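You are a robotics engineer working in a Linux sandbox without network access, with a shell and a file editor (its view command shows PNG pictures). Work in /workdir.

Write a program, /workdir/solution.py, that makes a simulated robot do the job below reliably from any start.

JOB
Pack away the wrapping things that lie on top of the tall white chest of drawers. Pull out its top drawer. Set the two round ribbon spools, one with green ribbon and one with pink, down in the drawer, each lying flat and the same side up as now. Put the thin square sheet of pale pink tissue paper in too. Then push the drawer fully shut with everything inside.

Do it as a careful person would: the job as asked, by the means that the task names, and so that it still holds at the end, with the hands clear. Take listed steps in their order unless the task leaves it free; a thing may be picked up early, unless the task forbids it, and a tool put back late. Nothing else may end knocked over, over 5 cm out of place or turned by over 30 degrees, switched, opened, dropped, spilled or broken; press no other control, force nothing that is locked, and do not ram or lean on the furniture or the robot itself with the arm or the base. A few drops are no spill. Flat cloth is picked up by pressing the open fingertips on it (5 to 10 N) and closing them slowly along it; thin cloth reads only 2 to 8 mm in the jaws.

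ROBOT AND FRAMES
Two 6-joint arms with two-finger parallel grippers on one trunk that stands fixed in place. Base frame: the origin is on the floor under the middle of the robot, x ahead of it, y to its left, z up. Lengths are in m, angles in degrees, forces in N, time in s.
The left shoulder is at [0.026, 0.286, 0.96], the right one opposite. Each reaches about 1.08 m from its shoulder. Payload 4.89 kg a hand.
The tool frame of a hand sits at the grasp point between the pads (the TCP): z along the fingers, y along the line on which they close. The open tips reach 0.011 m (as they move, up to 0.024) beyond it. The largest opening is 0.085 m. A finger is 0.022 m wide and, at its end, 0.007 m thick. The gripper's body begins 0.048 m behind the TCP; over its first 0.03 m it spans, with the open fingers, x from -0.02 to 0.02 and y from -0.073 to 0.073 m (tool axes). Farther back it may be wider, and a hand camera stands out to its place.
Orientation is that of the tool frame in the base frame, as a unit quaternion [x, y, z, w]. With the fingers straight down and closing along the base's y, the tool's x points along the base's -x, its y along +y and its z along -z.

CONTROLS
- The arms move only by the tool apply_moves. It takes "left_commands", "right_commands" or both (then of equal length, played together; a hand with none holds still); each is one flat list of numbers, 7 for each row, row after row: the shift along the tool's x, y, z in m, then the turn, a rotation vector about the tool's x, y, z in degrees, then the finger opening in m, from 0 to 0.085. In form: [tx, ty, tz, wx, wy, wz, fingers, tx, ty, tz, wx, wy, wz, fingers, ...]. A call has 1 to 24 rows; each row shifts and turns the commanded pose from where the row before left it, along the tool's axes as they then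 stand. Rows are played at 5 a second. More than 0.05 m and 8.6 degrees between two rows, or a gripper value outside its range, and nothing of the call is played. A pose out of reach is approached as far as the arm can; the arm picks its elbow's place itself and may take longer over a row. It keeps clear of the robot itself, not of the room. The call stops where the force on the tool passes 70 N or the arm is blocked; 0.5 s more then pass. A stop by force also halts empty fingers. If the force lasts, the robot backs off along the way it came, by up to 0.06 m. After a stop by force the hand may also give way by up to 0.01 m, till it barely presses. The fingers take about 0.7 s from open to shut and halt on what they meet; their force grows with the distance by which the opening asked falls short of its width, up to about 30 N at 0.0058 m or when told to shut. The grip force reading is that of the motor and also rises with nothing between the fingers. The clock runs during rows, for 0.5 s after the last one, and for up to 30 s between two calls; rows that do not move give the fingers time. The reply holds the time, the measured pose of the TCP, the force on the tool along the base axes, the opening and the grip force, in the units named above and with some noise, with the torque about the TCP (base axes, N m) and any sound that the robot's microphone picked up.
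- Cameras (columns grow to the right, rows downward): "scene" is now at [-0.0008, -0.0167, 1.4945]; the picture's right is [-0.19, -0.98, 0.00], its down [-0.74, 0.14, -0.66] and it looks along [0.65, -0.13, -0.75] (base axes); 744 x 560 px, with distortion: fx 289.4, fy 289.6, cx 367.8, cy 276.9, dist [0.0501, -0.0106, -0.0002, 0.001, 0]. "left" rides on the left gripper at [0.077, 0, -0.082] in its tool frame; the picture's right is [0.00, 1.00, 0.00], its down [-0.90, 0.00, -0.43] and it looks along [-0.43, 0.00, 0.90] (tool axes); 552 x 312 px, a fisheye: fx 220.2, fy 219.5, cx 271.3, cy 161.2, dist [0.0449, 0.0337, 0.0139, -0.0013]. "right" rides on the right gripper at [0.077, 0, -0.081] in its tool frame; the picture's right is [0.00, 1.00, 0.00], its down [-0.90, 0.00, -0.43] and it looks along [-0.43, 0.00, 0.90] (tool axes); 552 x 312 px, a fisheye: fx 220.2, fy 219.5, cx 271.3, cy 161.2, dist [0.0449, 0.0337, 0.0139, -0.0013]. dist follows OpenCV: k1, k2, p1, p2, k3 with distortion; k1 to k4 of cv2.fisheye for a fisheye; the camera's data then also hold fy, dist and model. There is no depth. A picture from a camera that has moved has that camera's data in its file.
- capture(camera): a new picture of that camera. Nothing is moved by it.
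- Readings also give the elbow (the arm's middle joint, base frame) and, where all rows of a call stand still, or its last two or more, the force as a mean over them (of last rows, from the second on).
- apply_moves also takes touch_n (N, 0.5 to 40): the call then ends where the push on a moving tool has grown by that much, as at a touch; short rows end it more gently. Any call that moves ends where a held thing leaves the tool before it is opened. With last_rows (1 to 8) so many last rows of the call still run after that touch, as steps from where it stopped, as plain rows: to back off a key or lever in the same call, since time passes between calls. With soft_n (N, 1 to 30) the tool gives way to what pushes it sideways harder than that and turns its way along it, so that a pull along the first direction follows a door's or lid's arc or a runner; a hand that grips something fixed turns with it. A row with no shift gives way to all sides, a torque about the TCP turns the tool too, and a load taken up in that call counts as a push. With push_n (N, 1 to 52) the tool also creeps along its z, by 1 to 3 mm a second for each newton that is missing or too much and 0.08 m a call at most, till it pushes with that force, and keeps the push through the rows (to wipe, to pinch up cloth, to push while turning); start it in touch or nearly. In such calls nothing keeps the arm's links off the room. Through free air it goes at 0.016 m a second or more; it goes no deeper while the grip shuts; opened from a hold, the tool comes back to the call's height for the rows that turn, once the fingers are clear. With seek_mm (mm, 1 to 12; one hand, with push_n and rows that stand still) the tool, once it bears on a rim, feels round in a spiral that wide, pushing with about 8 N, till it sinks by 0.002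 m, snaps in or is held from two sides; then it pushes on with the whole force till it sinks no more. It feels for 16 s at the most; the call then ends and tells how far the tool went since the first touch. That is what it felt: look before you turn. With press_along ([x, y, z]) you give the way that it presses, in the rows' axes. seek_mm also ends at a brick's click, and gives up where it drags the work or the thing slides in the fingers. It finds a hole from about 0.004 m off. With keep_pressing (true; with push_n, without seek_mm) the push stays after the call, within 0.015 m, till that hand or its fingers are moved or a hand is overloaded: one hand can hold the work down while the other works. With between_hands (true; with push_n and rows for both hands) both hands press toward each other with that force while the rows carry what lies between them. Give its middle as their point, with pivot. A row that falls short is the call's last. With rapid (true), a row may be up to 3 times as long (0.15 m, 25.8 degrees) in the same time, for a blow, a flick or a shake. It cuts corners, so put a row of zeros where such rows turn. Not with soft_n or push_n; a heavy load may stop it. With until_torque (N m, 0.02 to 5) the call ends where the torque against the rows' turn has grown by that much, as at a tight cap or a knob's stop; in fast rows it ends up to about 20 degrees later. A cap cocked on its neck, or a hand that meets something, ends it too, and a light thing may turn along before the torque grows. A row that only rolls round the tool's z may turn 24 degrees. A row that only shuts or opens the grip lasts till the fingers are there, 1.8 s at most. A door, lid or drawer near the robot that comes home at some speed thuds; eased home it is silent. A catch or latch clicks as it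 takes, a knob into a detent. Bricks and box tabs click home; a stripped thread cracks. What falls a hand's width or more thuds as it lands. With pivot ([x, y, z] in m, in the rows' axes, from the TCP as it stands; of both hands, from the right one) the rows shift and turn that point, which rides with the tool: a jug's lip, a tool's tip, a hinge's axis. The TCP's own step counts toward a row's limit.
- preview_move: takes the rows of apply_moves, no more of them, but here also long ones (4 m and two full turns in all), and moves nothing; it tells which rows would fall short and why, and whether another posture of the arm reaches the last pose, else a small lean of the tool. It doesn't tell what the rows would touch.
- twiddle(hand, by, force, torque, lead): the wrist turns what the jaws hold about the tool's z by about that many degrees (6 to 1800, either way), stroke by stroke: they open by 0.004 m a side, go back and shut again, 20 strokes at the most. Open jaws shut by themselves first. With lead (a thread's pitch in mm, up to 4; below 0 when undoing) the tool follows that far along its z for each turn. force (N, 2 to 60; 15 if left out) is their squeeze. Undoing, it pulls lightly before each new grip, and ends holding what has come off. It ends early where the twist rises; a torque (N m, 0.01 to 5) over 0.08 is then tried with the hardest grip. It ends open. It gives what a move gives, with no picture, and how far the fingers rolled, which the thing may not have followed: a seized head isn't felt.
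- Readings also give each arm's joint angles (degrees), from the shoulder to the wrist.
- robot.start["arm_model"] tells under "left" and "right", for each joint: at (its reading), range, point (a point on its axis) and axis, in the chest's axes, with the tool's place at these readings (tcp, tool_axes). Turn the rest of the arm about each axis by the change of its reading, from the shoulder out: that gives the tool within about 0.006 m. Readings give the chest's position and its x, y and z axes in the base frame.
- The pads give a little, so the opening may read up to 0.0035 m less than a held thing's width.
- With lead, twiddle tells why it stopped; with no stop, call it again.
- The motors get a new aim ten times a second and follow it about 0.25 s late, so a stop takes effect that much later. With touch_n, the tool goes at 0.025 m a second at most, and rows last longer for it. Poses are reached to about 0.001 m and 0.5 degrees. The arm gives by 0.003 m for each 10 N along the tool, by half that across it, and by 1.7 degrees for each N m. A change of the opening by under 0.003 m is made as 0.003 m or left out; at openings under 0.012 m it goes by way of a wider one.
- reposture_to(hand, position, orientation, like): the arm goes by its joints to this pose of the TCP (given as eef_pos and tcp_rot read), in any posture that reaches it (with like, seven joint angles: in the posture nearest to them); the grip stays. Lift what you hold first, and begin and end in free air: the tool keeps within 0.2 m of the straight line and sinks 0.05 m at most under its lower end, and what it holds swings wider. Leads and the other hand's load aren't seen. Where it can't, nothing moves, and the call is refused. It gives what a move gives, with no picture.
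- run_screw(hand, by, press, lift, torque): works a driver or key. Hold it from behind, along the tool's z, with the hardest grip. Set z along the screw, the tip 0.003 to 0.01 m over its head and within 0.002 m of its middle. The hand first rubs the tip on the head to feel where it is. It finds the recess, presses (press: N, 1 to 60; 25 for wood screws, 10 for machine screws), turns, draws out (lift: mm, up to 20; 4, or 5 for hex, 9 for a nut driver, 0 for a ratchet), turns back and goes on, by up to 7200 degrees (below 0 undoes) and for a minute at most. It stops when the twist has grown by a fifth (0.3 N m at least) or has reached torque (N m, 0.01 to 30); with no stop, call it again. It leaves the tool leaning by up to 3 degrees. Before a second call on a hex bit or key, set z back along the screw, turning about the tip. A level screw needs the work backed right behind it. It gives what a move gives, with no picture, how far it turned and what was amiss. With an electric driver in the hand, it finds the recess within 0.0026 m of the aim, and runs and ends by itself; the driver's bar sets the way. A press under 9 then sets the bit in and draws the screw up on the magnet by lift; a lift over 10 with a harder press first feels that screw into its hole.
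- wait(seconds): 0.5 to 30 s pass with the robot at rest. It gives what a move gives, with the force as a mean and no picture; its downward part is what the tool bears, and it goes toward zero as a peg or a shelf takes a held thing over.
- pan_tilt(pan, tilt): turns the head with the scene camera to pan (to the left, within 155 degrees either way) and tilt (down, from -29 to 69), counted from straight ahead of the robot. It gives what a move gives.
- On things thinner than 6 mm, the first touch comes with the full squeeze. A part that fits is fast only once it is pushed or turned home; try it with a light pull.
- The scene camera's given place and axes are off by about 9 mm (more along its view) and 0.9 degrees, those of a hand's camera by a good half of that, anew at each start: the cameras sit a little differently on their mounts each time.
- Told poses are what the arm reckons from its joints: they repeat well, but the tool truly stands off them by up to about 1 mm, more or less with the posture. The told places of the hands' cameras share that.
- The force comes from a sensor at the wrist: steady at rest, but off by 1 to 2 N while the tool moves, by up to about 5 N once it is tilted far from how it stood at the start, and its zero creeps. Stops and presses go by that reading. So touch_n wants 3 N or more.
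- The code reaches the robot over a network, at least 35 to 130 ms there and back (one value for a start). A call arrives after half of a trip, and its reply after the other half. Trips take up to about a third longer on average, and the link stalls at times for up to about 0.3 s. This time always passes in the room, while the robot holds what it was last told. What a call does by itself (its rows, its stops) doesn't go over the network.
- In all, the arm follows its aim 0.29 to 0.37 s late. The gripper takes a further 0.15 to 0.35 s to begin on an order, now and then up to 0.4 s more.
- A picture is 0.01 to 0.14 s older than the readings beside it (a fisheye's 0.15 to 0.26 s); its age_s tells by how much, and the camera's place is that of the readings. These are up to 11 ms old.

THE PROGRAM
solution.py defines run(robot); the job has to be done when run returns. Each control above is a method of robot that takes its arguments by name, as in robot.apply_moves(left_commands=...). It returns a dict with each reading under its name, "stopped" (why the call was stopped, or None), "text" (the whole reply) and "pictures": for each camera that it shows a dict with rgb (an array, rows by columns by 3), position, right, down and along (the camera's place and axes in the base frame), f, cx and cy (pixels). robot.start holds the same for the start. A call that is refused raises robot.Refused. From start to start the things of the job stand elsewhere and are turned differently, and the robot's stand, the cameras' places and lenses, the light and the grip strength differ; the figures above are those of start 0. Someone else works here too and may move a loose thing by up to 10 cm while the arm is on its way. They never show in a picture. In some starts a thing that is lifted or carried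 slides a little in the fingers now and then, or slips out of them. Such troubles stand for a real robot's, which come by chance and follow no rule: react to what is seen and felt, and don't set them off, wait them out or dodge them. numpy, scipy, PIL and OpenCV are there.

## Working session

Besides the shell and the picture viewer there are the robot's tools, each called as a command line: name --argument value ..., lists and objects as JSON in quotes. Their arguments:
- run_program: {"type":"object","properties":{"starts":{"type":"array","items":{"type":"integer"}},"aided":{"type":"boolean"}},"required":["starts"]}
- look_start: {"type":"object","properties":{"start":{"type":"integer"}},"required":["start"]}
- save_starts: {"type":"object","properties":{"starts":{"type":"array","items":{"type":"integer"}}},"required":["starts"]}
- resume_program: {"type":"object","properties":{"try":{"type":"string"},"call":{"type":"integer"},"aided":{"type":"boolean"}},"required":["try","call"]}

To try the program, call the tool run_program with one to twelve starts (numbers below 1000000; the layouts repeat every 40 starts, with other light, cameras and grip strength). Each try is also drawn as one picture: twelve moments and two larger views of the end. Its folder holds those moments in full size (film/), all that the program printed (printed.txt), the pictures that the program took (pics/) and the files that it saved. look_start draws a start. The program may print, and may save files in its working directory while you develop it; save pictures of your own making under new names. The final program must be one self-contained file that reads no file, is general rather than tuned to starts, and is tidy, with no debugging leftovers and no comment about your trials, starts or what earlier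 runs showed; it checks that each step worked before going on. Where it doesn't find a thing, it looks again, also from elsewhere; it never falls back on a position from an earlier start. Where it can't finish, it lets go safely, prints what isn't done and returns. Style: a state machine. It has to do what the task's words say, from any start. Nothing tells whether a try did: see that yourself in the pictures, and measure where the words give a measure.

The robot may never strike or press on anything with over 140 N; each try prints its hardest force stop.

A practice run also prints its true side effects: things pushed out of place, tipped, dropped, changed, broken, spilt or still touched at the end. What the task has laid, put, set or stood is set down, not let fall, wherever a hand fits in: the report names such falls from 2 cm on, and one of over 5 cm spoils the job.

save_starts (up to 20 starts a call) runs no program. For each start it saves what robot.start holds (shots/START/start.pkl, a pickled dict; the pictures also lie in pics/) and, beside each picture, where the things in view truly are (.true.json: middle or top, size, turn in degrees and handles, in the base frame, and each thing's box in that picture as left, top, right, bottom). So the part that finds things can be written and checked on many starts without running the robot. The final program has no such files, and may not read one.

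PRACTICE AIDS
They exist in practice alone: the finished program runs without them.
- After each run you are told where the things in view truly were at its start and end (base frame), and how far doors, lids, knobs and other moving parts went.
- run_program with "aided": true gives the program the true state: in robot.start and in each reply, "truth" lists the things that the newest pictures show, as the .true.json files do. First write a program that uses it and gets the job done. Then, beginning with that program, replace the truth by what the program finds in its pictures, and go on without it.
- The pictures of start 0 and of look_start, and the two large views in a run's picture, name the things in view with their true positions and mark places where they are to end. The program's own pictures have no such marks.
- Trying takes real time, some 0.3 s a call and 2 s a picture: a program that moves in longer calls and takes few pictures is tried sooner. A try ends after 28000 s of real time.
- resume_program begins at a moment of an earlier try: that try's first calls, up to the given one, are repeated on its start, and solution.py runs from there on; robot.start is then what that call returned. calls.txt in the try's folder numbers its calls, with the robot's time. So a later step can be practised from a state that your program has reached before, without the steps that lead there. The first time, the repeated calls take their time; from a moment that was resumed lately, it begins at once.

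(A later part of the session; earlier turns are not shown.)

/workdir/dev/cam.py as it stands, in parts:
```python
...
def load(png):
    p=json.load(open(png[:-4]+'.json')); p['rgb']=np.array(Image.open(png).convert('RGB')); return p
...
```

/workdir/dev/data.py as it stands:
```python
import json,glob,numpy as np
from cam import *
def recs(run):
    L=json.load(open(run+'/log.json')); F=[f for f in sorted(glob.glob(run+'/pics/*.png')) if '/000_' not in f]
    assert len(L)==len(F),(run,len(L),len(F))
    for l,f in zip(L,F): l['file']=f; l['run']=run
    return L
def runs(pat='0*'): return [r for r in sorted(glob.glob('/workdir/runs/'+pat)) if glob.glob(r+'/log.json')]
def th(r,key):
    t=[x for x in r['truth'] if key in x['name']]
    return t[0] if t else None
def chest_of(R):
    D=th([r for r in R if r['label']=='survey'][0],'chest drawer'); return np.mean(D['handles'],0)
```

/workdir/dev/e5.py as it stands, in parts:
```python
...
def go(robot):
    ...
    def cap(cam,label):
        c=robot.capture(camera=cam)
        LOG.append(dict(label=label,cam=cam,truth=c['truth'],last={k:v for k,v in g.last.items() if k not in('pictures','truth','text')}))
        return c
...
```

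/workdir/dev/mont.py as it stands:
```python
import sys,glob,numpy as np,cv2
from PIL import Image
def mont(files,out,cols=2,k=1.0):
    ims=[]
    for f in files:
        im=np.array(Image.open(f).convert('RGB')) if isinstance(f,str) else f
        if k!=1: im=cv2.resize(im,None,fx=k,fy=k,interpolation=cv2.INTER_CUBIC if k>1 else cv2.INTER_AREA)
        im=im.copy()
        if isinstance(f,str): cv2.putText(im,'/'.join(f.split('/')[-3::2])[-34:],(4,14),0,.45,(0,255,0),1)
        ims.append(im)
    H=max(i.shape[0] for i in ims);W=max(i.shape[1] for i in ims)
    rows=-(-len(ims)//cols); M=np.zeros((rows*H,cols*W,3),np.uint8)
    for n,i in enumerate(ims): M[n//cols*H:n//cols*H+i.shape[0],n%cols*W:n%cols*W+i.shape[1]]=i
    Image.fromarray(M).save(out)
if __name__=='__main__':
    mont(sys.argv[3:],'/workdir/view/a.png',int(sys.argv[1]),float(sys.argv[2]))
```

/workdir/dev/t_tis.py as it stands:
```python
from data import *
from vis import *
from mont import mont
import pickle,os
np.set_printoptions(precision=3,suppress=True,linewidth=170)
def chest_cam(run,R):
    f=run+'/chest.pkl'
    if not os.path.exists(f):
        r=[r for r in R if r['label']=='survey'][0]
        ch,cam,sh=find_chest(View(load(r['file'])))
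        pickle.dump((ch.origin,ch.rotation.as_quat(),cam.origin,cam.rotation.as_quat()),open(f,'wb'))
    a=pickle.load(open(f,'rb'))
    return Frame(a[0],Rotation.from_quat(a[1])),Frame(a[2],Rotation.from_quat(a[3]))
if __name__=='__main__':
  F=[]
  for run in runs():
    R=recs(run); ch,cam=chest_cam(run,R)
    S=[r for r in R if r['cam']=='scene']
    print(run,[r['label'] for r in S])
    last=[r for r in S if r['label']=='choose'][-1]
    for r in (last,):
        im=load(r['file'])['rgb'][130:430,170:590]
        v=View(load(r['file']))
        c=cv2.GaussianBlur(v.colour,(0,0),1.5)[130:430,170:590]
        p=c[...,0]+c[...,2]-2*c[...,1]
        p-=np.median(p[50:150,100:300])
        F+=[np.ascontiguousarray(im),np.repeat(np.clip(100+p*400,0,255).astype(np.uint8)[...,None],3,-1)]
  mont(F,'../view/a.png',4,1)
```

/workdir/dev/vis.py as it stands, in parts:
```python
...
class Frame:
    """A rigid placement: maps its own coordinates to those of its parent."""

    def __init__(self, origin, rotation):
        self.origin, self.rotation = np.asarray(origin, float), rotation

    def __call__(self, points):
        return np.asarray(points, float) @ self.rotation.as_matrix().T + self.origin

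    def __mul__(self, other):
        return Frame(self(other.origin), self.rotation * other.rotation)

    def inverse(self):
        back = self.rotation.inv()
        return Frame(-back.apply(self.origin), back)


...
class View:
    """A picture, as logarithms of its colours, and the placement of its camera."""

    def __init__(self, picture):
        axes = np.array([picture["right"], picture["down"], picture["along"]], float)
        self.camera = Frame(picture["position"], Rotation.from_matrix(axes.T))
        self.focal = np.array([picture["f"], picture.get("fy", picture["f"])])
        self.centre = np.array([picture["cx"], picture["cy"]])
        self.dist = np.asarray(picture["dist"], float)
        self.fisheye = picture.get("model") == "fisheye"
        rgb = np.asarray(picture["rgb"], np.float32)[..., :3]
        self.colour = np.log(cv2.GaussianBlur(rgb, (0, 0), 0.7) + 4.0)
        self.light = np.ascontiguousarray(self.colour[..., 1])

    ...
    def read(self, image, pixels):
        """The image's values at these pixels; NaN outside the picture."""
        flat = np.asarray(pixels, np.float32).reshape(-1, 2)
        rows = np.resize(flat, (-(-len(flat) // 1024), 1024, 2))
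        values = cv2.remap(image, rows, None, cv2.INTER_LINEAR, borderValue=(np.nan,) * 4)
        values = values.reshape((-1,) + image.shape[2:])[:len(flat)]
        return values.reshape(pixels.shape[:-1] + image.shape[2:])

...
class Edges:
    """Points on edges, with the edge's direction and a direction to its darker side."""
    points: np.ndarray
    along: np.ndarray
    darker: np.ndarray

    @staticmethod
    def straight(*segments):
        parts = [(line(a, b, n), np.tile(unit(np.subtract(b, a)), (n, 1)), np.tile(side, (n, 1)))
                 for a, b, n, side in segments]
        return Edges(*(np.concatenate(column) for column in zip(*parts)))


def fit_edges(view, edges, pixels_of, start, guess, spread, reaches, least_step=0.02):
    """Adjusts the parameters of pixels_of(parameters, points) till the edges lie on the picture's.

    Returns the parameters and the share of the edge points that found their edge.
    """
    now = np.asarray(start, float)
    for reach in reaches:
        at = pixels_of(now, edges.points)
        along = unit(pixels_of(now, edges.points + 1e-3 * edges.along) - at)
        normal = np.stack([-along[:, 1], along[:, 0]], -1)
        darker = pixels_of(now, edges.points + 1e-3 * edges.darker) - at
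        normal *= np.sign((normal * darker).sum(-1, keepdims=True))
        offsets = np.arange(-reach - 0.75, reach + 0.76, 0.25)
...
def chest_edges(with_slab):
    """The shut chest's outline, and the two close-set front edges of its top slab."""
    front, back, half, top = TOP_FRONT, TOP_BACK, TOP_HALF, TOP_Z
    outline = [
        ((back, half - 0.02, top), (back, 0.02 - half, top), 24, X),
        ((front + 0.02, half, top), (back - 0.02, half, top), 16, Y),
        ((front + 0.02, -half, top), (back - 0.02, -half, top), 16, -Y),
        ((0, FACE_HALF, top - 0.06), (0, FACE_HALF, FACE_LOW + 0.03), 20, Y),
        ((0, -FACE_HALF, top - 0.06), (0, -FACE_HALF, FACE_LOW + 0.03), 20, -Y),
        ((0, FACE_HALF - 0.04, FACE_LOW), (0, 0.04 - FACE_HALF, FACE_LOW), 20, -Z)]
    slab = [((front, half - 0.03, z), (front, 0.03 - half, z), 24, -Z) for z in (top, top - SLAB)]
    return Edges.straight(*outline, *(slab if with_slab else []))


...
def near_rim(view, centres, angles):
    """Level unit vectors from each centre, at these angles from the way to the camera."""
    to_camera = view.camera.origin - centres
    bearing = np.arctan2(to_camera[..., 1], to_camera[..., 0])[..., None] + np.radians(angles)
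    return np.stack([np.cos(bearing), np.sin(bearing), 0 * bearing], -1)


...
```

View /workdir/view/a.png

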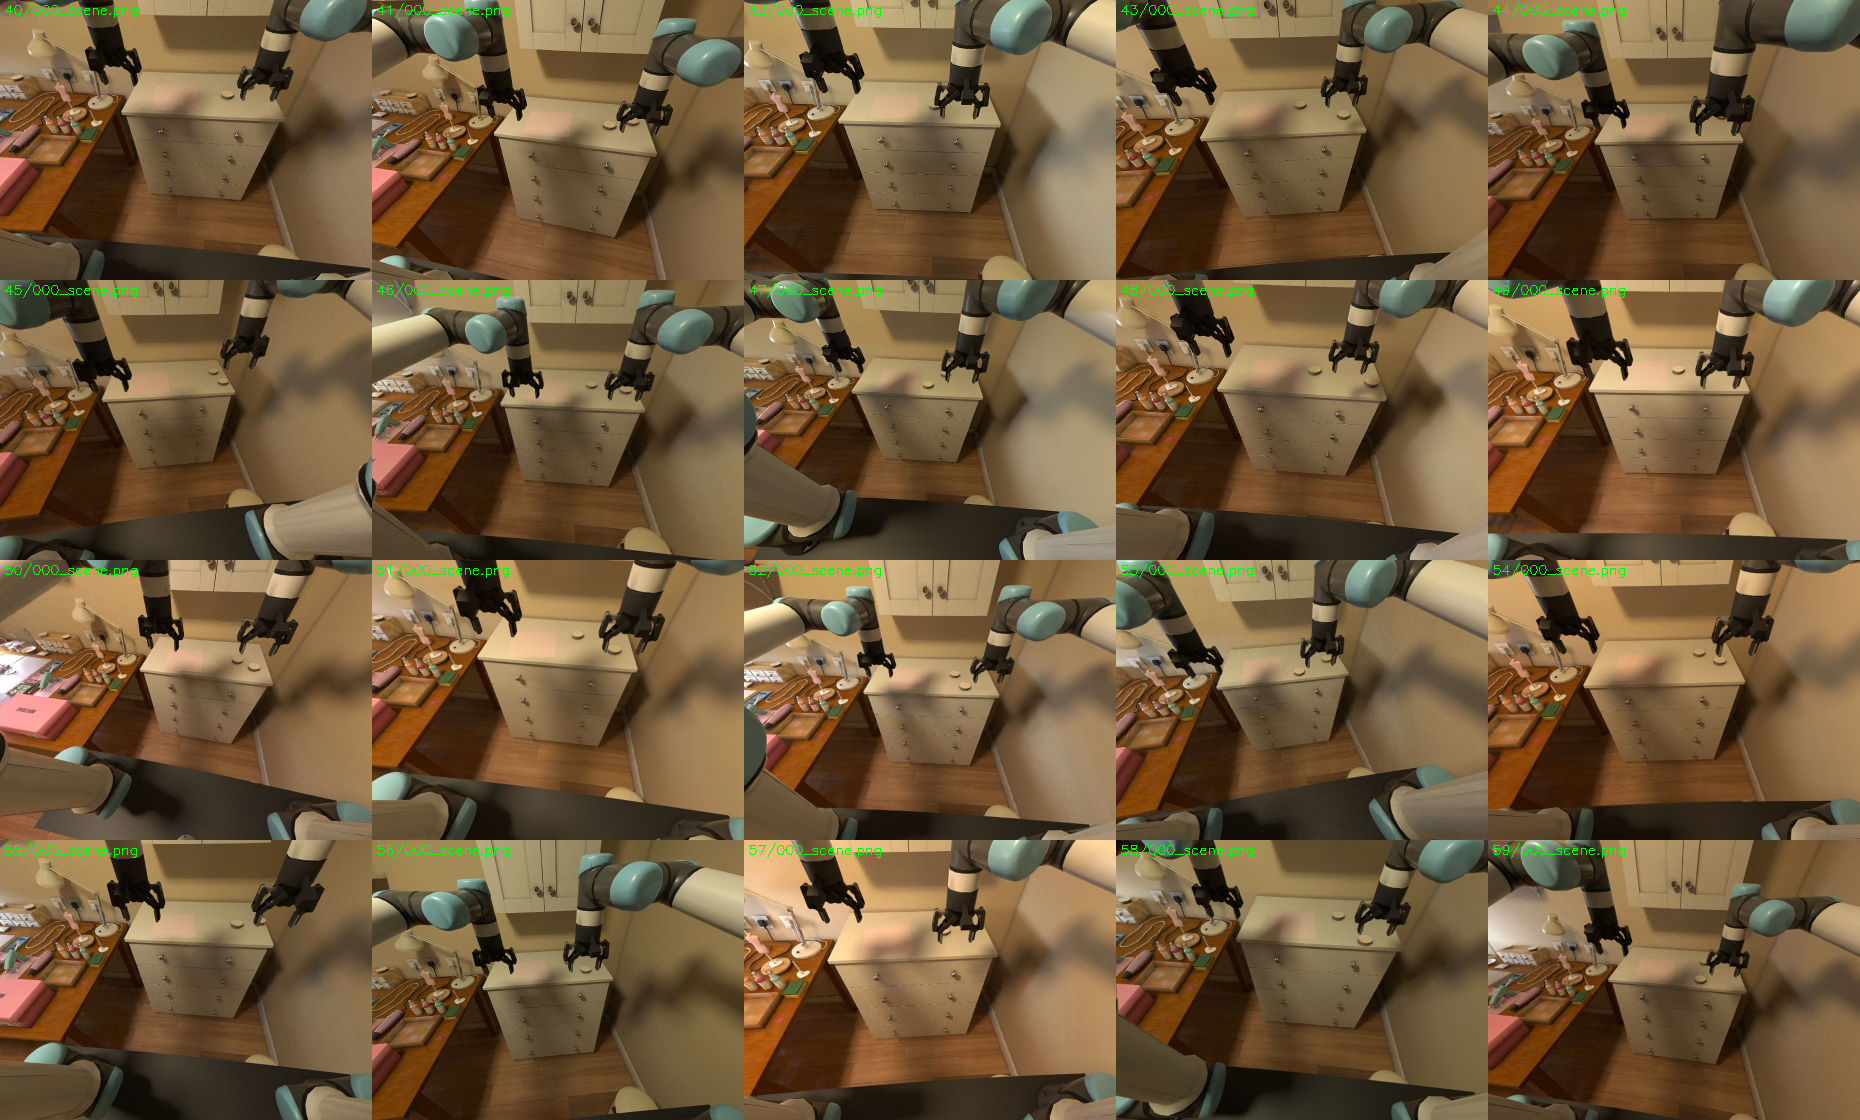

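```bash
cd /workdir/dev; cat > main.py <<'E'
"""Packs two ribbon spools and a sheet of tissue paper into the top drawer of a chest.

Places are in the chest's frame: x runs into the chest from the face of the shut drawer,
y to the left from its middle, z up from the floor. Lengths are in m, angles in degrees.
"""
import copy
from collections import Counter
from dataclasses import dataclass
from enum import Enum, auto

import cv2
import numpy as np
from scipy.optimize import least_squares
from scipy.spatial.transform import Rotation

X, Y, Z = np.eye(3)

# The furniture and the things.
TOP_Z, SLAB = 0.95, 0.018
TOP_FRONT, TOP_BACK, TOP_HALF = -0.012, 0.438, 0.399
FACE_HALF, FACE_LOW = 0.384, 0.083
FLOOR_Z, FLOOR_HALF, PANEL = 0.769, 0.343, 0.03
KNOB, KNOB_RADIUS = np.array([-0.024, -0.201, 0.831]), 0.0168
CABINET_FRONT = 0.215
SPOOL_RADIUS, SPOOL_HEIGHT, FLANGE = 0.032, 0.02, 0.001

# The robot; ARM_BASE and PARK are in its base frame.
ARM_BASE = {"left": (0.06, 0.42, 0.96), "right": (0.06, -0.42, 0.96)}
PARK = {"left": (0.40, 0.40, 1.22), "right": (0.40, -0.36, 1.22)}
OPEN, MAX_ROWS = 0.085, 24
PAD_HALF, PAD_GAP, PAD_TIP = 0.0098, 0.0428, 0.0081
WRIST_LENGTH, WRIST_RADIUS = 0.30, 0.04

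# The plan.
HEAD_POSES = ((2, 45), (-8, 40), (12, 50), (-20, 45), (24, 45))
CLEAR_Z = 1.05
PULL = 0.32
KNOB_TO_FACE = 0.010
FACE_TOUCH_X = -0.0153
SPOOL_GRASP_HEIGHT, SPOOL_SQUEEZE = 0.0215, 0.056
SPOOL_PLACES = [np.array([-0.11, y, FLOOR_Z]) for y in (-0.27, -0.175, -0.08, 0.015)]
TISSUE_PLACE = np.array([-0.14, 0.13, FLOOR_Z])
MAX_VISITS = 10


# Geometry

class Frame:
    """A rigid placement: maps its own coordinates to those of its parent."""

    def __init__(self, origin=(0, 0, 0), rotation=Rotation.identity()):
        self.origin, self.rotation = np.array(origin, float), rotation

    def __call__(self, points):
        return np.asarray(points, float) @ self.rotation.as_matrix().T + self.origin

    def __mul__(self, other):
        return Frame(self(other.origin), self.rotation * other.rotation)

    def inverse(self):
        back = self.rotation.inv()
        return Frame(-back.apply(self.origin), back)

    def shifted(self, shift):
        return Frame(self.origin + shift, self.rotation)

    def backed(self, distance):
        return Frame(self(-distance * Z), self.rotation)

    def at_height(self, z):
        return self.shifted((z - self.origin[2]) * Z)


def turn(axis, degrees):
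    return Rotation.from_rotvec(axis * degrees, degrees=True)


def pointing(tilt=0, azimuth=0):
    """A hand's orientation: fingers down, then raised by the tilt toward the azimuth."""
    return turn(Z, azimuth) * turn(Y, 180 - tilt)


def grid(*axes):
    return np.stack(np.meshgrid(*axes, indexing="ij"), -1).astype(float)


def level(front, back, half, z, step=0.004):
    """A grid of points on a level rectangle across the chest."""
    return grid(np.arange(front, back, step), np.arange(-half, half, step), [z])[:, :, 0]


def unit(vectors):
    return vectors / (np.linalg.norm(vectors, axis=-1, keepdims=True) + 1e-12)


def apart(a, b):
    return float(np.linalg.norm((a - b)[:2]))


# Vision

class View:
    """A picture, as logarithms of its colours, and the placement of its camera."""

    def __init__(self, picture):
        axes = np.array([picture["right"], picture["down"], picture["along"]], float)
        self.camera = Frame(picture["position"], Rotation.from_matrix(axes.T))
        self.focal = np.array([picture["f"], picture.get("fy", picture["f"])])
        self.centre = np.array([picture["cx"], picture["cy"]])
        self.dist = np.asarray(picture["dist"], float)
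        self.fisheye = picture.get("model") == "fisheye"
        rgb = np.asarray(picture["rgb"], np.float32)[..., :3]
        self.colour = np.log(cv2.GaussianBlur(rgb, (0, 0), 0.7) + 4.0)
        self.light = np.ascontiguousarray(self.colour[..., 1])

    def placed(self, camera):
        other = copy.copy(self)
        other.camera = camera
        return other

    def pixels(self, points):
        q = self.camera.inverse()(points)
        k = self.dist
        if self.fisheye:
            r = np.hypot(q[..., 0], q[..., 1]) + 1e-12
            a = np.arctan2(r, q[..., 2])
            bent = a * np.polyval([k[3], k[2], k[1], k[0], 1.0], a * a)
            flat = q[..., :2] * (bent / r)[..., None]
        else:
            flat = np.clip(q[..., :2] / np.maximum(q[..., 2:], 1e-3), -2.0, 2.0)
            r2 = (flat ** 2).sum(-1, keepdims=True)
            skew = np.array([k[3], k[2]])
            gain = np.polyval([k[4], k[1], k[0], 1.0], r2) + 2 * (flat @ skew)[..., None]
            flat = flat * gain + r2 * skew
        return flat * self.focal + self.centre

    def light_at(self, points):
        return sample(self.light, self.pixels(points))

    def colour_at(self, points):
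        return sample(self.colour, self.pixels(points))


def sample(image, pixels):
    """The image's values at these pixels; NaN outside the picture."""
    flat = np.asarray(pixels, np.float32).reshape(-1, 2)
    rows = np.resize(flat, (-(-len(flat) // 1024), 1024, 2))
    values = cv2.remap(image, rows, None, cv2.INTER_LINEAR, borderValue=(np.nan,) * 4)
    values = values.reshape((-1,) + image.shape[2:])[:len(flat)]
    return values.reshape(pixels.shape[:-1] + image.shape[2:])


@dataclass
class Edges:
    """Points on edges, with the edge's direction and a direction to its darker side."""
    points: np.ndarray
    along: np.ndarray
    darker: np.ndarray

    @staticmethod
    def straight(segments):
        parts = [(np.linspace(a, b, n), np.tile(unit(np.subtract(b, a)), (n, 1)), np.tile(side, (n, 1)))
                 for a, b, n, side in segments]
        return Edges(*(np.concatenate(column) for column in zip(*parts)))


def fit_edges(view, edges, pixels_of, start, guess, spread, reaches, least_step=0.02):
    """Adjusts the parameters of pixels_of(parameters, points) till the edges lie on the picture's.

    Returns the parameters and the share of the edge points that found their edge.
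    """
    now = np.asarray(start, float)
    for reach in reaches:
        at = pixels_of(now, edges.points)
        along = unit(pixels_of(now, edges.points + 1e-3 * edges.along) - at)
        normal = np.stack([-along[:, 1], along[:, 0]], -1)
        darker = pixels_of(now, edges.points + 1e-3 * edges.darker) - at
        normal *= np.sign((normal * darker).sum(-1, keepdims=True))
        offsets = np.arange(-reach - 0.75, reach + 0.76, 0.25)
        across = at[:, None] + offsets[:, None] * normal[:, None]
        profile = np.exp(sum(sample(view.light, across + s * along[:, None]) for s in (-1, 0, 1)) / 3)
        drop = np.nan_to_num((profile[:, :-6] - profile[:, 6:]) / profile.mean(1, keepdims=True))
        best = drop.argmax(1)
        seen = (drop.max(1) > least_step) & (best > 0) & (best < drop.shape[1] - 1)
        if seen.sum() < 8:
            return now, 0.0
        found = at + offsets[3:-3][best, None] * normal

        def gaps(parameters):
            return ((pixels_of(parameters, edges.points) - found) * normal).sum(-1)[seen]

        weight = np.ones(seen.sum())
        for _ in range(3):
            now = least_squares(lambda p: np.r_[weight * gaps(p), (p - guess) / spread], now,
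                                x_scale=spread, method="lm").x
            weight = 1 / np.sqrt(1 + (gaps(now) / (0.25 * reach)) ** 2)
    return now, float((np.abs(gaps(now)) < 1.2).sum() / len(seen))


def chest_edges(with_slab):
    """The shut chest's outline, and the two close-set front edges of its top slab."""
    front, back, half, top = TOP_FRONT, TOP_BACK, TOP_HALF, TOP_Z
    outline = [
        ((back, half - 0.02, top), (back, 0.02 - half, top), 24, X),
        ((front + 0.02, half, top), (back - 0.02, half, top), 16, Y),
        ((front + 0.02, -half, top), (back - 0.02, -half, top), 16, -Y),
        ((0, FACE_HALF, top - 0.06), (0, FACE_HALF, FACE_LOW + 0.03), 20, Y),
        ((0, -FACE_HALF, top - 0.06), (0, -FACE_HALF, FACE_LOW + 0.03), 20, -Y),
        ((0, FACE_HALF - 0.04, FACE_LOW), (0, 0.04 - FACE_HALF, FACE_LOW), 20, -Z)]
    slab = [((front, half - 0.03, z), (front, 0.03 - half, z), 24, -Z) for z in (top, top - SLAB)]
    return Edges.straight(outline + slab if with_slab else outline)


def find_chest(view):
    """The chest in the base frame and the camera in the chest's frame; None if not seen."""
    outline = chest_edges(False)
    places = grid(np.arange(0.45, 1.05, 0.015), np.arange(-0.4, 0.41, 0.015), [0]).reshape(-1, 1, 3)
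    margin = 0.02 * outline.darker[::2]
    candidates = []
    for yaw in range(-21, 22, 3):
        inner, outer = (view.light_at(places + turn(Z, yaw).apply(outline.points[::2] + s * margin))
                        for s in (-1, 1))
        score = np.clip(np.nan_to_num(inner - outer), -0.2, 0.2).mean(1)
        candidates.append((score.max(), *places[score.argmax(), 0, :2], yaw))

    def frames(p):
        chest = Frame([p[0], p[1], 0], turn(Z, p[2]))
        mount = Frame(p[3:6], Rotation.from_rotvec(p[6:], degrees=True))
        return chest, chest.inverse() * view.camera * mount

    def pixels_of(p, points):
        return view.placed(frames(p)[1]).pixels(points)

    def fit(candidate):
        guess = np.r_[candidate[1:], np.zeros(6)]
        spread = np.array([0.1, 0.1, 10, 0.005, 0.005, 0.008, 0.6, 0.6, 0.6])
        rough, _ = fit_edges(view, outline, pixels_of, guess, guess, spread, (8, 4, 2.5))
        return fit_edges(view, chest_edges(True), pixels_of, rough, guess, spread, (2, 2))

    best, share = max(map(fit, sorted(candidates, reverse=True)[:3]), key=lambda result: result[1])
    return frames(best) if share > 0.8 else None


def find_mount(view):
    """A hand camera's offset from its told place, from the open fingertips; None if they are not clear.

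    The view is given in the tool's frame.
    """
    segments = []
    for side in (1, -1):
        y = side * PAD_GAP
        segments += [
            ((PAD_HALF, y + side * 0.0015, PAD_TIP), (PAD_HALF, y + side * 0.0055, PAD_TIP), 8, -Z),
            ((PAD_HALF - 0.002, y, PAD_TIP), (0.002 - PAD_HALF, y, PAD_TIP), 12, side * Y),
            ((-PAD_HALF, y, PAD_TIP - 0.002), (-PAD_HALF, y, PAD_TIP - 0.028), 16, side * Y)]
    edges = Edges.straight(segments)
    shifts = grid(*[np.arange(-0.015, 0.0151, 0.001)] * 3).reshape(-1, 1, 3)
    behind, finger = (view.light_at(edges.points[::2] + s * 0.0012 * edges.darker[::2] - shifts)
                      for s in (-1, 1))
    best = shifts[np.clip(np.nan_to_num(behind - finger), -0.5, 0.5).mean(1).argmax(), 0]

    def mount(p):
        return Frame(p[:3], Rotation.from_rotvec(p[3:], degrees=True))

    def pixels_of(p, points):
        return view.placed(view.camera * mount(p)).pixels(points)

    start = np.r_[view.camera.rotation.inv().apply(best), 0, 0, 0]
    spread = np.array([0.004, 0.004, 0.004, 0.3, 0.3, 0.3])
    fitted, share = fit_edges(view, edges, pixels_of, start, np.zeros(6), spread, (4, 2.5, 2), 0.15)
    return mount(fitted) if share > 0.8 else None


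def find_knob(view, expected):
    """The knob's head, a round and shiny patch, near the expected place; None if not seen."""
    angles = np.linspace(0, 2 * np.pi, 32, endpoint=False)
    ring = KNOB_RADIUS * np.stack([0 * angles, np.cos(angles), np.sin(angles)], -1)
    slope = np.hypot(cv2.Sobel(view.light, -1, 1, 0), cv2.Sobel(view.light, -1, 0, 1)) / 8
    busy = np.minimum(slope, 0.08)
    far = grid(np.arange(-0.06, 0.05, 0.002), np.arange(-0.05, 0.05, 0.002), [0])
    places = expected + far.reshape(-1, 1, 3)
    inner = sample(busy, view.pixels(places + np.r_[0.85 * ring, 0.55 * ring[::2], 0.25 * ring[::4]]))
    outer = sample(busy, view.pixels(places + 1.3 * ring))
    shine = np.nan_to_num(inner.mean(1) - outer.mean(1))
    if shine.max() < 0.012:
        return None
    near = grid(np.arange(-0.02, 0.03, 0.001), np.arange(-0.01, 0.01, 0.0005), [0])
    places = places[shine.argmax()] + near.reshape(-1, 1, 3)
    colours = np.stack([view.colour_at(places + k * ring) for k in (0.9, 1.08, 1.26)])
    at_rim, beyond = np.minimum(np.abs(np.diff(colours, axis=0)).mean(-1), 0.15)
    return places[np.nan_to_num((at_rim - beyond).mean(1)).argmax(), 0]


def near_rim(view, centres, angles):
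    """Level unit vectors from each centre, at these angles from the way to the camera."""
    to_camera = view.camera.origin - centres
    bearing = np.arctan2(to_camera[..., 1], to_camera[..., 0])[..., None] + np.radians(angles)
    return np.stack([np.cos(bearing), np.sin(bearing), 0 * bearing], -1)


def find_spools(view, places):
    """The feet of the spools that lie flat at these places: each shows its ribbon as a dark arc."""
    feet = places.reshape(-1, 3)
    rim = feet[:, None] + SPOOL_RADIUS * near_rim(view, feet, np.linspace(-60, 60, 7))
    ground, ribbon, flange = (view.light_at(rim + h * SPOOL_HEIGHT * Z) for h in (-0.45, 0.55, 1.45))
    darkness = np.clip(np.nan_to_num(np.minimum(ground, flange) - ribbon, nan=-1.0), -0.3, 1.0)
    score = np.sort(darkness, -1)[:, 1:5].mean(-1)
    found = []
    while score.max() > 0.3 and len(found) < 2:
        rough = feet[score.argmax()]
        score[np.linalg.norm(feet - rough, axis=-1) < 1.6 * SPOOL_RADIUS] = 0
        foot = fit_spool(view, rough)
        if foot is not None:
            found.append(foot)
    return found


def fit_spool(view, foot, least_share=0.7):
    """A flat-lying spool's foot, refined on the near arcs of its two flanges; None if they don't fit."""
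    out = near_rim(view, foot, np.linspace(-72, 72, 25))
    rim, along, up = SPOOL_RADIUS * out, np.cross(Z, out), np.tile(Z, (len(out), 1))
    edges = Edges(np.r_[rim, rim + (SPOOL_HEIGHT - FLANGE) * Z], np.r_[along, along], np.r_[up, -up])
    fitted, share = fit_edges(view, edges, lambda p, points: view.pixels(points + p), foot, foot,
                              np.array([0.03, 0.03, 0.001]), (5, 3, 2), 0.08)
    return np.r_[fitted[:2], foot[2]] if share > least_share else None


def find_tissue(view, places):
    """A point well within the largest pink patch on this level grid; None if there is none."""
    colour = cv2.GaussianBlur(view.colour_at(places), (0, 0), 1.8)
    tint = colour - colour[..., 1:2]
    if np.isnan(tint).all():
        return None
    red, _, blue = np.moveaxis(np.nan_to_num(tint - np.nanmedian(tint, (0, 1))), -1, 0)
    pink = (red + np.minimum(blue, 3 * red) > 0.045).astype(np.uint8)
    pink = cv2.morphologyEx(pink, cv2.MORPH_OPEN, np.ones((7, 7), np.uint8))
    _, labels, stats, _ = cv2.connectedComponentsWithStats(pink)
    areas = stats[1:, cv2.CC_STAT_AREA] * apart(places[0, 0], places[0, 1]) ** 2
    if areas.max(initial=0) < 0.003:
        return None
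    patch = labels == 1 + areas.argmax()
    depth = cv2.distanceTransform(np.pad(patch, 1).astype(np.uint8), cv2.DIST_L2, 3)[1:-1, 1:-1]
    core = places[depth > 0.6 * depth.max()]
    return core[np.linalg.norm(core - places[patch].mean(0), axis=-1).argmin()]


# Motion

class Setback(Exception):
    """A step did not work."""


def check(condition, complaint):
    if not condition:
        raise Setback(complaint)


class Rig:
    """The robot, its latest readings and where the chest stands."""

    def __init__(self, robot):
        self.robot = robot
        self.readings = robot.start
        self.chest = Frame()

    def capture(self, camera):
        return View(self.robot.capture(camera=camera)["pictures"][camera])


class Arm:
    """One arm with its gripper and camera, moved and read in the chest's frame."""

    def __init__(self, rig, side):
        self.rig, self.side = rig, side
        self.opening = OPEN
        self.mount = None

    @property
    def pose(self):
        position, quaternion = (self.rig.readings[f"{self.side}_{key}"] for key in ("eef_pos", "tcp_rot"))
        return self.rig.chest.inverse() * Frame(position, Rotation.from_quat(quaternion))

    @property
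    def width(self):
        return self.rig.readings[f"{self.side}_grip_width"]

    @property
    def park(self):
        return self.rig.chest.inverse() * Frame(PARK[self.side], pointing())

    @property
    def base(self):
        return self.rig.chest.inverse()(ARM_BASE[self.side])

    def bearing(self, point):
        x, y, _ = point - self.base
        return np.degrees(np.arctan2(y, x))

    def rows(self, way, step, degrees):
        rows, pose = [], self.pose
        for goal in way:
            shift = goal.origin - pose.origin
            twist = (pose.rotation.inv() * goal.rotation).as_rotvec(degrees=True)
            count = 1 + int(max(np.linalg.norm(shift) / step, np.linalg.norm(twist) / degrees))
            for i in range(count):
                axes = pose.rotation * Rotation.from_rotvec(twist * i / count, degrees=True)
                rows.append([*axes.inv().apply(shift / count), *twist / count, self.opening])
            pose = goal
        return rows

    def commands(self, rows):
        return {f"{self.side}_commands": np.ravel(rows).tolist()}

    def play(self, rows, **options):
        """Plays the rows; returns why they were stopped, or None."""
        for first in range(0, len(rows), MAX_ROWS):
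            part = self.commands(rows[first:first + MAX_ROWS])
            self.rig.readings = self.rig.robot.apply_moves(**part, **options)
            if self.rig.readings["stopped"]:
                break
        return self.rig.readings["stopped"]

    def reaches(self, *way):
        preview = self.rig.robot.preview_move(**self.commands(self.rows(way, 0.2, 30)))
        return "every row is in reach" in preview["text"]

    def move(self, *way, step=0.04, **options):
        """Moves through these poses and insists on arriving."""
        stopped = self.play(self.rows(way, step, 7), **options)
        check(not stopped, f"the {self.side} arm was stopped: {stopped}")
        check(np.linalg.norm(self.pose.origin - way[-1].origin) < 0.015, f"the {self.side} arm fell short")

    def feel(self, goal, force, step=0.003):
        """Moves gently toward the goal; tells whether a touch ended the move."""
        return bool(self.play(self.rows([goal], step, 7), touch_n=force))

    def grip(self, opening):
        self.opening = opening
        self.play([[0] * 6 + [opening]] * 3)

    def pinch(self):
        """Presses the open fingertips down and closes them slowly."""
        self.opening = 0.0
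        openings = np.r_[OPEN, OPEN, np.linspace(0.08, 0, 17), 0, 0]
        self.play([[0] * 6 + [opening] for opening in openings], push_n=7)

    def withdraw(self):
        """Backs away along the fingers, rises clear of the furniture and parks."""
        if self.pose.origin[2] < CLEAR_Z:
            back = self.pose.backed(0.05)
            self.move(back, back.at_height(max(back.origin[2], CLEAR_Z)))
        if apart(self.pose.origin, self.park.origin) > 0.01:
            self.opening = OPEN
            self.move(self.park)

    def look(self):
        view = self.rig.capture(self.side)
        camera = self.rig.chest.inverse() * view.camera
        if self.mount is None and self.opening == OPEN:
            self.mount = find_mount(view.placed(self.pose.inverse() * camera))
        return view.placed(camera * (self.mount or Frame()))


# The job

class State(Enum):
    FIND_CHEST = auto()
    TAKE_KNOB = auto()
    PULL_DRAWER = auto()
    TAKE_STOCK = auto()
    REACH_SPOOL = auto()
    GRIP_SPOOL = auto()
    CARRY_SPOOL = auto()
    SET_SPOOL_DOWN = auto()
    REACH_TISSUE = auto()
    PINCH_TISSUE = auto()
    CARRY_TISSUE = auto()
    LAY_TISSUE = auto()
    PUSH_DRAWER = auto()
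    RECOVER = auto()
    END = auto()


class Job:
    """The state machine: each state is the method of its name, which returns the next state."""

    def __init__(self, robot):
        self.rig = Rig(robot)
        self.left, self.right = Arm(self.rig, "left"), Arm(self.rig, "right")
        self.scene_camera = None
        self.knob_rotation = None
        self.face_felt = False
        self.drawn = 0.0
        self.target = None
        self.neighbours = []
        self.spool_tilt = None
        self.spools_inside = []
        self.tissue_inside = False
        self.carrier = None
        self.packing_over = False
        self.shut = False

    def run(self):
        state, visits = State.FIND_CHEST, Counter()
        while state is not State.END:
            visits[state] += 1
            if visits[state] > MAX_VISITS:
                self.let_go()
                break
            state = self.step(state)
        self.report()

    def step(self, state):
        try:
            return getattr(self, state.name.lower())()
        except (Setback, self.rig.robot.Refused) as trouble:
            print(f"{state.name}: {trouble}")
            return State.RECOVER

    def report(self):
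        undone = [what for what, done in (
            (f"{2 - len(self.spools_inside)} spool(s) not seen lying flat in the drawer",
             len(self.spools_inside) >= 2),
            ("the tissue paper not seen in the drawer", self.tissue_inside),
            ("the drawer not pushed shut", self.shut)) if not done]
        print("Not done: " + "; ".join(undone) if undone else "Done.")

    # Looking

    def scene(self):
        return self.rig.capture("scene").placed(self.scene_camera)

    @staticmethod
    def top():
        return level(TOP_FRONT + 0.006, TOP_BACK - 0.006, TOP_HALF - 0.006, TOP_Z)

    def floor(self):
        return level(PANEL - self.drawn, 0.04, FLOOR_HALF - 0.015, FLOOR_Z)

    def views(self):
        """The head's view first; then, for as long as more are asked for, those of the hands."""
        yield self.scene()
        for arm, position, rotation in (
                (self.right, (-0.17, -0.02, CLEAR_Z), pointing(15, -85)),
                (self.left, (-0.17, 0.02, CLEAR_Z), pointing(15, 85)),
                (self.right, (-0.02, -0.18, 1.14), pointing(25, 0)),
                (self.left, (-0.02, 0.18, 1.14), pointing(25, 0))):
            lookout = Frame(position, rotation)
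            if arm.reaches(lookout):
                arm.move(lookout)
                view = arm.look()
                arm.withdraw()
                yield view

    def find_chest(self):
        self.left.withdraw()
        self.right.withdraw()
        for pan, tilt in HEAD_POSES:
            self.rig.readings = self.rig.robot.pan_tilt(pan=pan, tilt=tilt)
            found = find_chest(self.rig.capture("scene"))
            if found:
                self.rig.chest, self.scene_camera = found
                return State.TAKE_KNOB
        print("The chest of drawers was not found.")
        return State.END

    def take_stock(self):
        if not self.tissue_inside:
            for view in self.views():
                waiting = find_spools(view, self.top())
                if waiting:
                    self.target, *self.neighbours = sorted(waiting, key=lambda foot: apart(foot, self.right.base))
                    return State.REACH_SPOOL
                self.note_inside(find_spools(view, self.floor()))
                if len(self.spools_inside) >= 2:
                    break
        for view in self.views():
            self.target = find_tissue(view, self.top())
            if self.target is not None:
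                return State.REACH_TISSUE
            self.tissue_inside = find_tissue(view, self.floor()) is not None
            if self.tissue_inside:
                break
        self.packing_over = True
        return State.TAKE_KNOB

    def note_inside(self, feet):
        self.spools_inside += [foot for foot in feet
                               if all(apart(foot, known) > SPOOL_RADIUS for known in self.spools_inside)]

    # The drawer

    def knob_pose(self, drawn):
        return Frame(KNOB + (0.008 - drawn) * X, self.knob_rotation).backed(0.008)

    def take_knob(self):
        arm = self.right
        if not self.face_felt:
            self.choose_knob_rotation()
            self.feel_face(self.sight_knob())
        else:
            over = self.knob_pose(self.drawn).backed(0.05)
            arm.move(over.at_height(CLEAR_Z), over)
        arm.move(self.knob_pose(self.drawn))
        arm.grip(0.0)
        check(self.holds_knob(), "the knob is not in the fingers")
        return State.PUSH_DRAWER if self.packing_over else State.PULL_DRAWER

    def choose_knob_rotation(self):
        for roll in (-25, -15, -35, -5, -45):
            self.knob_rotation = turn(X, roll) * pointing(35)
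            shut, out = self.knob_pose(0), self.knob_pose(PULL + 0.01)
            if self.right.reaches(shut.backed(0.1), shut, out, out.backed(0.05).at_height(CLEAR_Z)):
                return
        raise Setback("the drawer's travel is out of reach")

    def sight_knob(self):
        for back, out in ((0.07, 0.03), (0.10, 0.04), (0.08, 0.06)):
            self.right.move(self.knob_pose(self.drawn + out).backed(back))
            knob = find_knob(self.right.look(), KNOB - self.drawn * X)
            if knob is not None:
                return knob
        raise Setback("the knob is not in sight")

    def feel_face(self, knob):
        """Sets the chest's place right: across by the knob as seen, in depth by touching the drawer."""
        self.rig.chest = self.rig.chest * Frame(knob - KNOB)
        self.right.move(self.knob_pose(0.015))
        check(self.right.feel(self.knob_pose(-0.03), 5), "the drawer's face was not felt")
        self.rig.chest = self.rig.chest * Frame((self.right.pose.origin[0] - FACE_TOUCH_X) * X)
        self.face_felt = True

    def holds_knob(self):
        return abs(self.right.width - 2 * KNOB_RADIUS) < 0.005

    def slide_drawer(self, drawn):
        try:
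            self.right.move(self.right.pose.shifted((self.drawn - drawn) * X), step=0.02, soft_n=8)
        finally:
            self.drawn = self.knob_pose(0).origin[0] - self.right.pose.origin[0]
        check(self.holds_knob(), "the knob slipped from the fingers")

    def pull_drawer(self):
        self.slide_drawer(PULL)
        self.right.grip(OPEN)
        self.right.withdraw()
        return State.TAKE_STOCK

    def push_drawer(self):
        arm = self.right
        self.slide_drawer(min(self.drawn, 0.015))
        arm.feel(arm.pose.shifted(0.025 * X), 10, step=0.002)
        arm.grip(OPEN)
        touched = arm.feel(arm.pose.shifted(0.02 * X), 5)
        self.drawn = FACE_TOUCH_X - arm.pose.origin[0]
        self.shut = touched and self.drawn < 0.002
        arm.move(arm.pose.shifted(-0.03 * X))
        check(self.shut, "the drawer is not fully shut")
        arm.withdraw()
        return State.END

    # The spools

    def plan_grasp(self, foot):
        """The least tilted grasp in reach whose fingers keep clear of the other spool."""
        for swing in (0, 20, -20, 40, -40, 60, -60):
            for tilt in (30, 35, 40, 45):
                rotation = pointing(tilt, self.right.bearing(foot) - 5 + swing)
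                grasp = Frame(foot + SPOOL_GRASP_HEIGHT * Z, rotation)
                fingers = grasp([0.048 * Y, -0.048 * Y])
                crowded = any(apart(finger, other) < SPOOL_RADIUS + 0.016
                              for finger in fingers for other in self.neighbours)
                if not crowded and self.right.reaches(grasp.backed(0.12), grasp.shifted(0.006 * X + 0.03 * Z)):
                    self.spool_tilt = tilt
                    return grasp
        raise Setback("the spool is out of reach")

    def sight_spool(self):
        """Finds the target with the hand's camera; tells how far it lies from where it was last seen."""
        seen = sorted(find_spools(self.right.look(), self.top()), key=lambda foot: apart(foot, self.target))
        check(seen, "the spool is not in sight of the hand")
        shift = apart(seen[0], self.target)
        self.target = seen[0]
        self.neighbours = seen[1:] or [foot for foot in self.neighbours if apart(foot, self.target) > SPOOL_RADIUS]
        return shift

    def reach_spool(self):
        arm = self.right
        grasp = self.plan_grasp(self.target)
        for back, leeway in ((0.12, 0.02), (0.05, 0.005)):
            arm.move(grasp.backed(back))
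            if self.sight_spool() > leeway:
                arm.move(grasp.backed(0.12))
                return State.REACH_SPOOL
            grasp = Frame(self.target + SPOOL_GRASP_HEIGHT * Z, grasp.rotation)
        arm.feel(grasp, 5, step=0.01)
        foot = fit_spool(arm.look(), self.target, 0.55)
        if arm.pose.origin[2] > grasp.origin[2] + 0.004 or foot is None or apart(foot, self.target) > 0.006:
            arm.move(arm.pose.backed(0.12))
            self.sight_spool()
            return State.REACH_SPOOL
        return State.GRIP_SPOOL

    def holds_spool(self):
        return abs(self.right.width - 2 * SPOOL_RADIUS) < 0.004

    def grip_spool(self):
        self.right.grip(SPOOL_SQUEEZE)
        check(self.holds_spool(), "the spool is not in the fingers")
        self.carrier = self.right
        return State.CARRY_SPOOL

    def carry_spool(self):
        arm = self.right
        free = [place for place in SPOOL_PLACES if all(apart(place, foot) > 0.08 for foot in self.spools_inside)]
        check(free, "there is no free place in the drawer")
        lifted = arm.pose.shifted(0.032 * Z)
        arm.move(lifted, step=0.02)
        check(self.holds_spool(), "the spool slipped out as it was lifted")
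        over = Frame(free[0], pointing(self.spool_tilt, -85)).at_height(lifted.origin[2])
        arm.move(over, over.at_height(FLOOR_Z + SPOOL_GRASP_HEIGHT + 0.02), step=0.03)
        check(self.holds_spool(), "the spool slipped out on the way")
        return State.SET_SPOOL_DOWN

    def set_spool_down(self):
        arm = self.right
        check(arm.feel(arm.pose.at_height(FLOOR_Z + 0.01), 3.5), "the drawer's floor was not felt")
        arm.grip(OPEN)
        self.carrier = None
        arm.move(arm.pose.backed(0.08))
        seen = find_spools(arm.look(), self.floor())
        self.note_inside(seen)
        check(seen, "the spool is not seen lying flat")
        arm.withdraw()
        return State.TAKE_STOCK

    # The tissue paper

    def plan_pinch(self, point):
        """The least tilted pinch in reach that keeps the wrist clear of the wall cabinet."""
        for nearer in (0.01, 0.04):
            for tilt in (0, 10, 20, 30):
                pinch = Frame(point, pointing(tilt, self.left.bearing(point) + 8))
                pinch.origin[0] = max(point[0] - nearer, TOP_FRONT + 0.025)
                wrist = pinch.backed(WRIST_LENGTH).origin
                if (wrist[0] + WRIST_RADIUS < CABINET_FRONT - 0.01
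                        and self.left.reaches(pinch.backed(0.14), pinch.shifted(0.01 * X + 0.05 * Z))):
                    return pinch
        raise Setback("the tissue paper is out of reach")

    def reach_tissue(self):
        arm = self.left
        pinch = self.plan_pinch(self.target)
        arm.move(pinch.backed(0.14), pinch.backed(0.035))
        check(arm.feel(pinch, 4), "the top was not felt under the tissue paper")
        return State.PINCH_TISSUE

    def holds_tissue(self):
        return self.left.width > 0.0007

    def pinch_tissue(self):
        self.left.pinch()
        self.carrier = self.left
        self.left.move(self.left.pose.backed(0.05), step=0.02)
        check(self.holds_tissue(), "the tissue paper is not in the fingers")
        return State.CARRY_TISSUE

    def carry_tissue(self):
        arm = self.left
        over = Frame(TISSUE_PLACE, pointing(0, 90)).at_height(1.12)
        edge = arm.pose.shifted((0.014 - arm.pose.origin[0]) * X).at_height(1.12)
        arm.move(edge, over, over.at_height(FLOOR_Z + 0.055), step=0.025)
        check(self.holds_tissue(), "the tissue paper slipped out on the way")
        return State.LAY_TISSUE

    def lay_tissue(self):
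        arm = self.left
        arm.feel(arm.pose.at_height(FLOOR_Z + 0.01), 4, step=0.004)
        arm.grip(0.05)
        self.carrier = None
        arm.withdraw()
        return State.TAKE_STOCK

    # Setbacks

    def let_go(self):
        """Sets down what is still held, opens the hands and parks them; tells whether that worked."""
        try:
            if self.carrier and (self.holds_spool() if self.carrier is self.right else self.holds_tissue()):
                self.carrier.feel(self.carrier.pose.at_height(FLOOR_Z + 0.01), 3.5, step=0.005)
            self.carrier = None
            for arm in (self.right, self.left):
                if arm.opening < OPEN:
                    arm.grip(OPEN)
                arm.withdraw()
        except (Setback, self.rig.robot.Refused) as trouble:
            print(f"The hands could not be cleared: {trouble}")
            return False
        return True

    def recover(self):
        if not self.let_go():
            return State.RECOVER
        if not self.face_felt:
            return State.FIND_CHEST
        if self.packing_over or self.drawn < PULL - 0.015:
            return State.TAKE_KNOB
        return State.TAKE_STOCK


def run(robot):
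    Job(robot).run()
E
cat > hook.py <<'E'


import json as _json
_LOG = []
_step, _cap, _play = Job.step, Rig.capture, Arm.play
_NOW = {}
def _say(*a):
    open('say.txt', 'a').write(' '.join(map(str, a)) + '\n')
def _r(v): return None if v is None else np.round(v, 4).tolist()
def _step2(self, state):
    _NOW['state'] = state.name; _NOW['job'] = self
    _say('== %.1f' % self.rig.readings['time_s'], state.name, 'target', _r(self.target), 'drawn %.4f' % self.drawn, 'inside', _r(self.spools_inside))
    return _step(self, state)
def _cap2(self, camera):
    c = self.robot.capture(camera=camera); j = _NOW['job']
    _LOG.append(dict(label=_NOW['state'], cam=camera, truth=c.get('truth'), drawn=j.drawn, target=_r(j.target),
        chest=[self.chest.origin.tolist(), self.chest.rotation.as_quat().tolist()],
        scene=None if j.scene_camera is None else [j.scene_camera.origin.tolist(), j.scene_camera.rotation.as_quat().tolist()],
        last={k: v for k, v in self.readings.items() if k not in ('pictures', 'truth', 'text', 'arm_model')}))
    _say('   picture', len(_LOG), camera)
    return View(c['pictures'][camera])
def _play2(self, rows, **o):
    s = _play(self, rows, **o); l = self.rig.readings
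    h = [x for x in l['text'].split('\n') if 'heard' in x]
    _say('   %.1f' % l['time_s'], self.side, len(rows), o or '', _r(self.pose.origin), 'w', self.width, 'F', l[self.side + '_force'], (s or '')[:150], h or '')
    if h and _NOW['state'] not in ('PUSH_DRAWER', 'PULL_DRAWER'): print(_NOW['state'], h)
    return s
Job.step, Rig.capture, Arm.play = _step2, _cap2, _play2
def run(robot):
    try: Job(robot).run()
    finally: _json.dump(_LOG, open('log.json', 'w'), default=lambda x: np.asarray(x).tolist())
E
cat > t_main.py <<'E'
from t_tis import chest_cam
from data import *
import main as M, time
np.set_printoptions(precision=3,suppress=True,linewidth=170)
for run in runs('00[67]*'):
    R=recs(run); ch,cam=chest_cam(run,R); ch=M.Frame(ch.origin,ch.rotation); cam=M.Frame(cam.origin,cam.rotation)
    top=M.Job.top(); fl=M.level(M.PANEL-.32,.04,M.FLOOR_HALF-.015,M.FLOOR_Z); out=[]
    t=time.time()
    for r in R:
        if r['label']=='choose':
            v=M.View(load(r['file'])).placed(cam)
            a,b=M.find_spools(v,top),M.find_spools(v,fl); c,d=M.find_tissue(v,top),M.find_tissue(v,fl)
            out.append('%d%d%s%s'%(len(a),len(b),'T' if c is not None else '-','D' if d is not None else '-'))
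            if c is not None: e=c-ch.inverse()(th(r,'tissue')['centre'])
    print(run[-10:],out,e,'%.1f'%(time.time()-t))
E
python3 t_main.py
```

```text
006_start0 ['20T-', '11T-', '11T-', '02T-', '02T-', '02-D'] [ 0.006 -0.002 -0.   ] 0.8
006_start1 ['20T-', '11T-', '11T-', '02T-', '02T-', '02-D'] [-0.004  0.005  0.   ] 0.7
006_start2 ['20T-', '11T-', '11T-', '02T-', '02T-', '02-D'] [ 0.007 -0.008  0.   ] 0.7
006_start5 ['20T-', '11T-', '11T-', '02T-', '02T-', '02-D'] [ 0.003 -0.009  0.   ] 0.7
07_start10 ['20T-', '11T-', '11T-', '02T-', '02T-', '02-D'] [ 0.011 -0.002  0.   ] 0.7
07_start11 ['20T-', '11T-', '11T-', '02T-', '02T-', '02-D'] [ 0.006 -0.012  0.   ] 0.7
07_start12 ['20T-', '11T-', '11T-', '02T-', '02T-', '02-D'] [-0.003 -0.003 -0.   ] 0.7
007_start4 ['20T-', '11T-', '11T-', '02T-', '02T-', '02-D'] [ 0.013 -0.001  0.   ] 0.7
007_start6 ['20T-', '11T-', '11T-', '02T-', '02T-', '02-D'] [ 0.018 -0.009  0.   ] 0.7
007_start7 ['20T-', '11T-', '11T-', '02T-', '02T-', '02-D'] [-0.007  0.008  0.   ] 0.7
007_start8 ['20T-', '11T-', '11T-', '02T-', '02T-', '02-D'] [0.008 0.002 0.   ] 0.7
007_start9 ['20T-', '11T-', '11T-', '02T-', '02T-', '02-D'] [ 0.002 -0.003 -0.   ] 0.7
```

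```bash
cd /workdir; cat dev/main.py dev/hook.py > solution.py; python3 -c "import solution"
```

```text
(no output)
```

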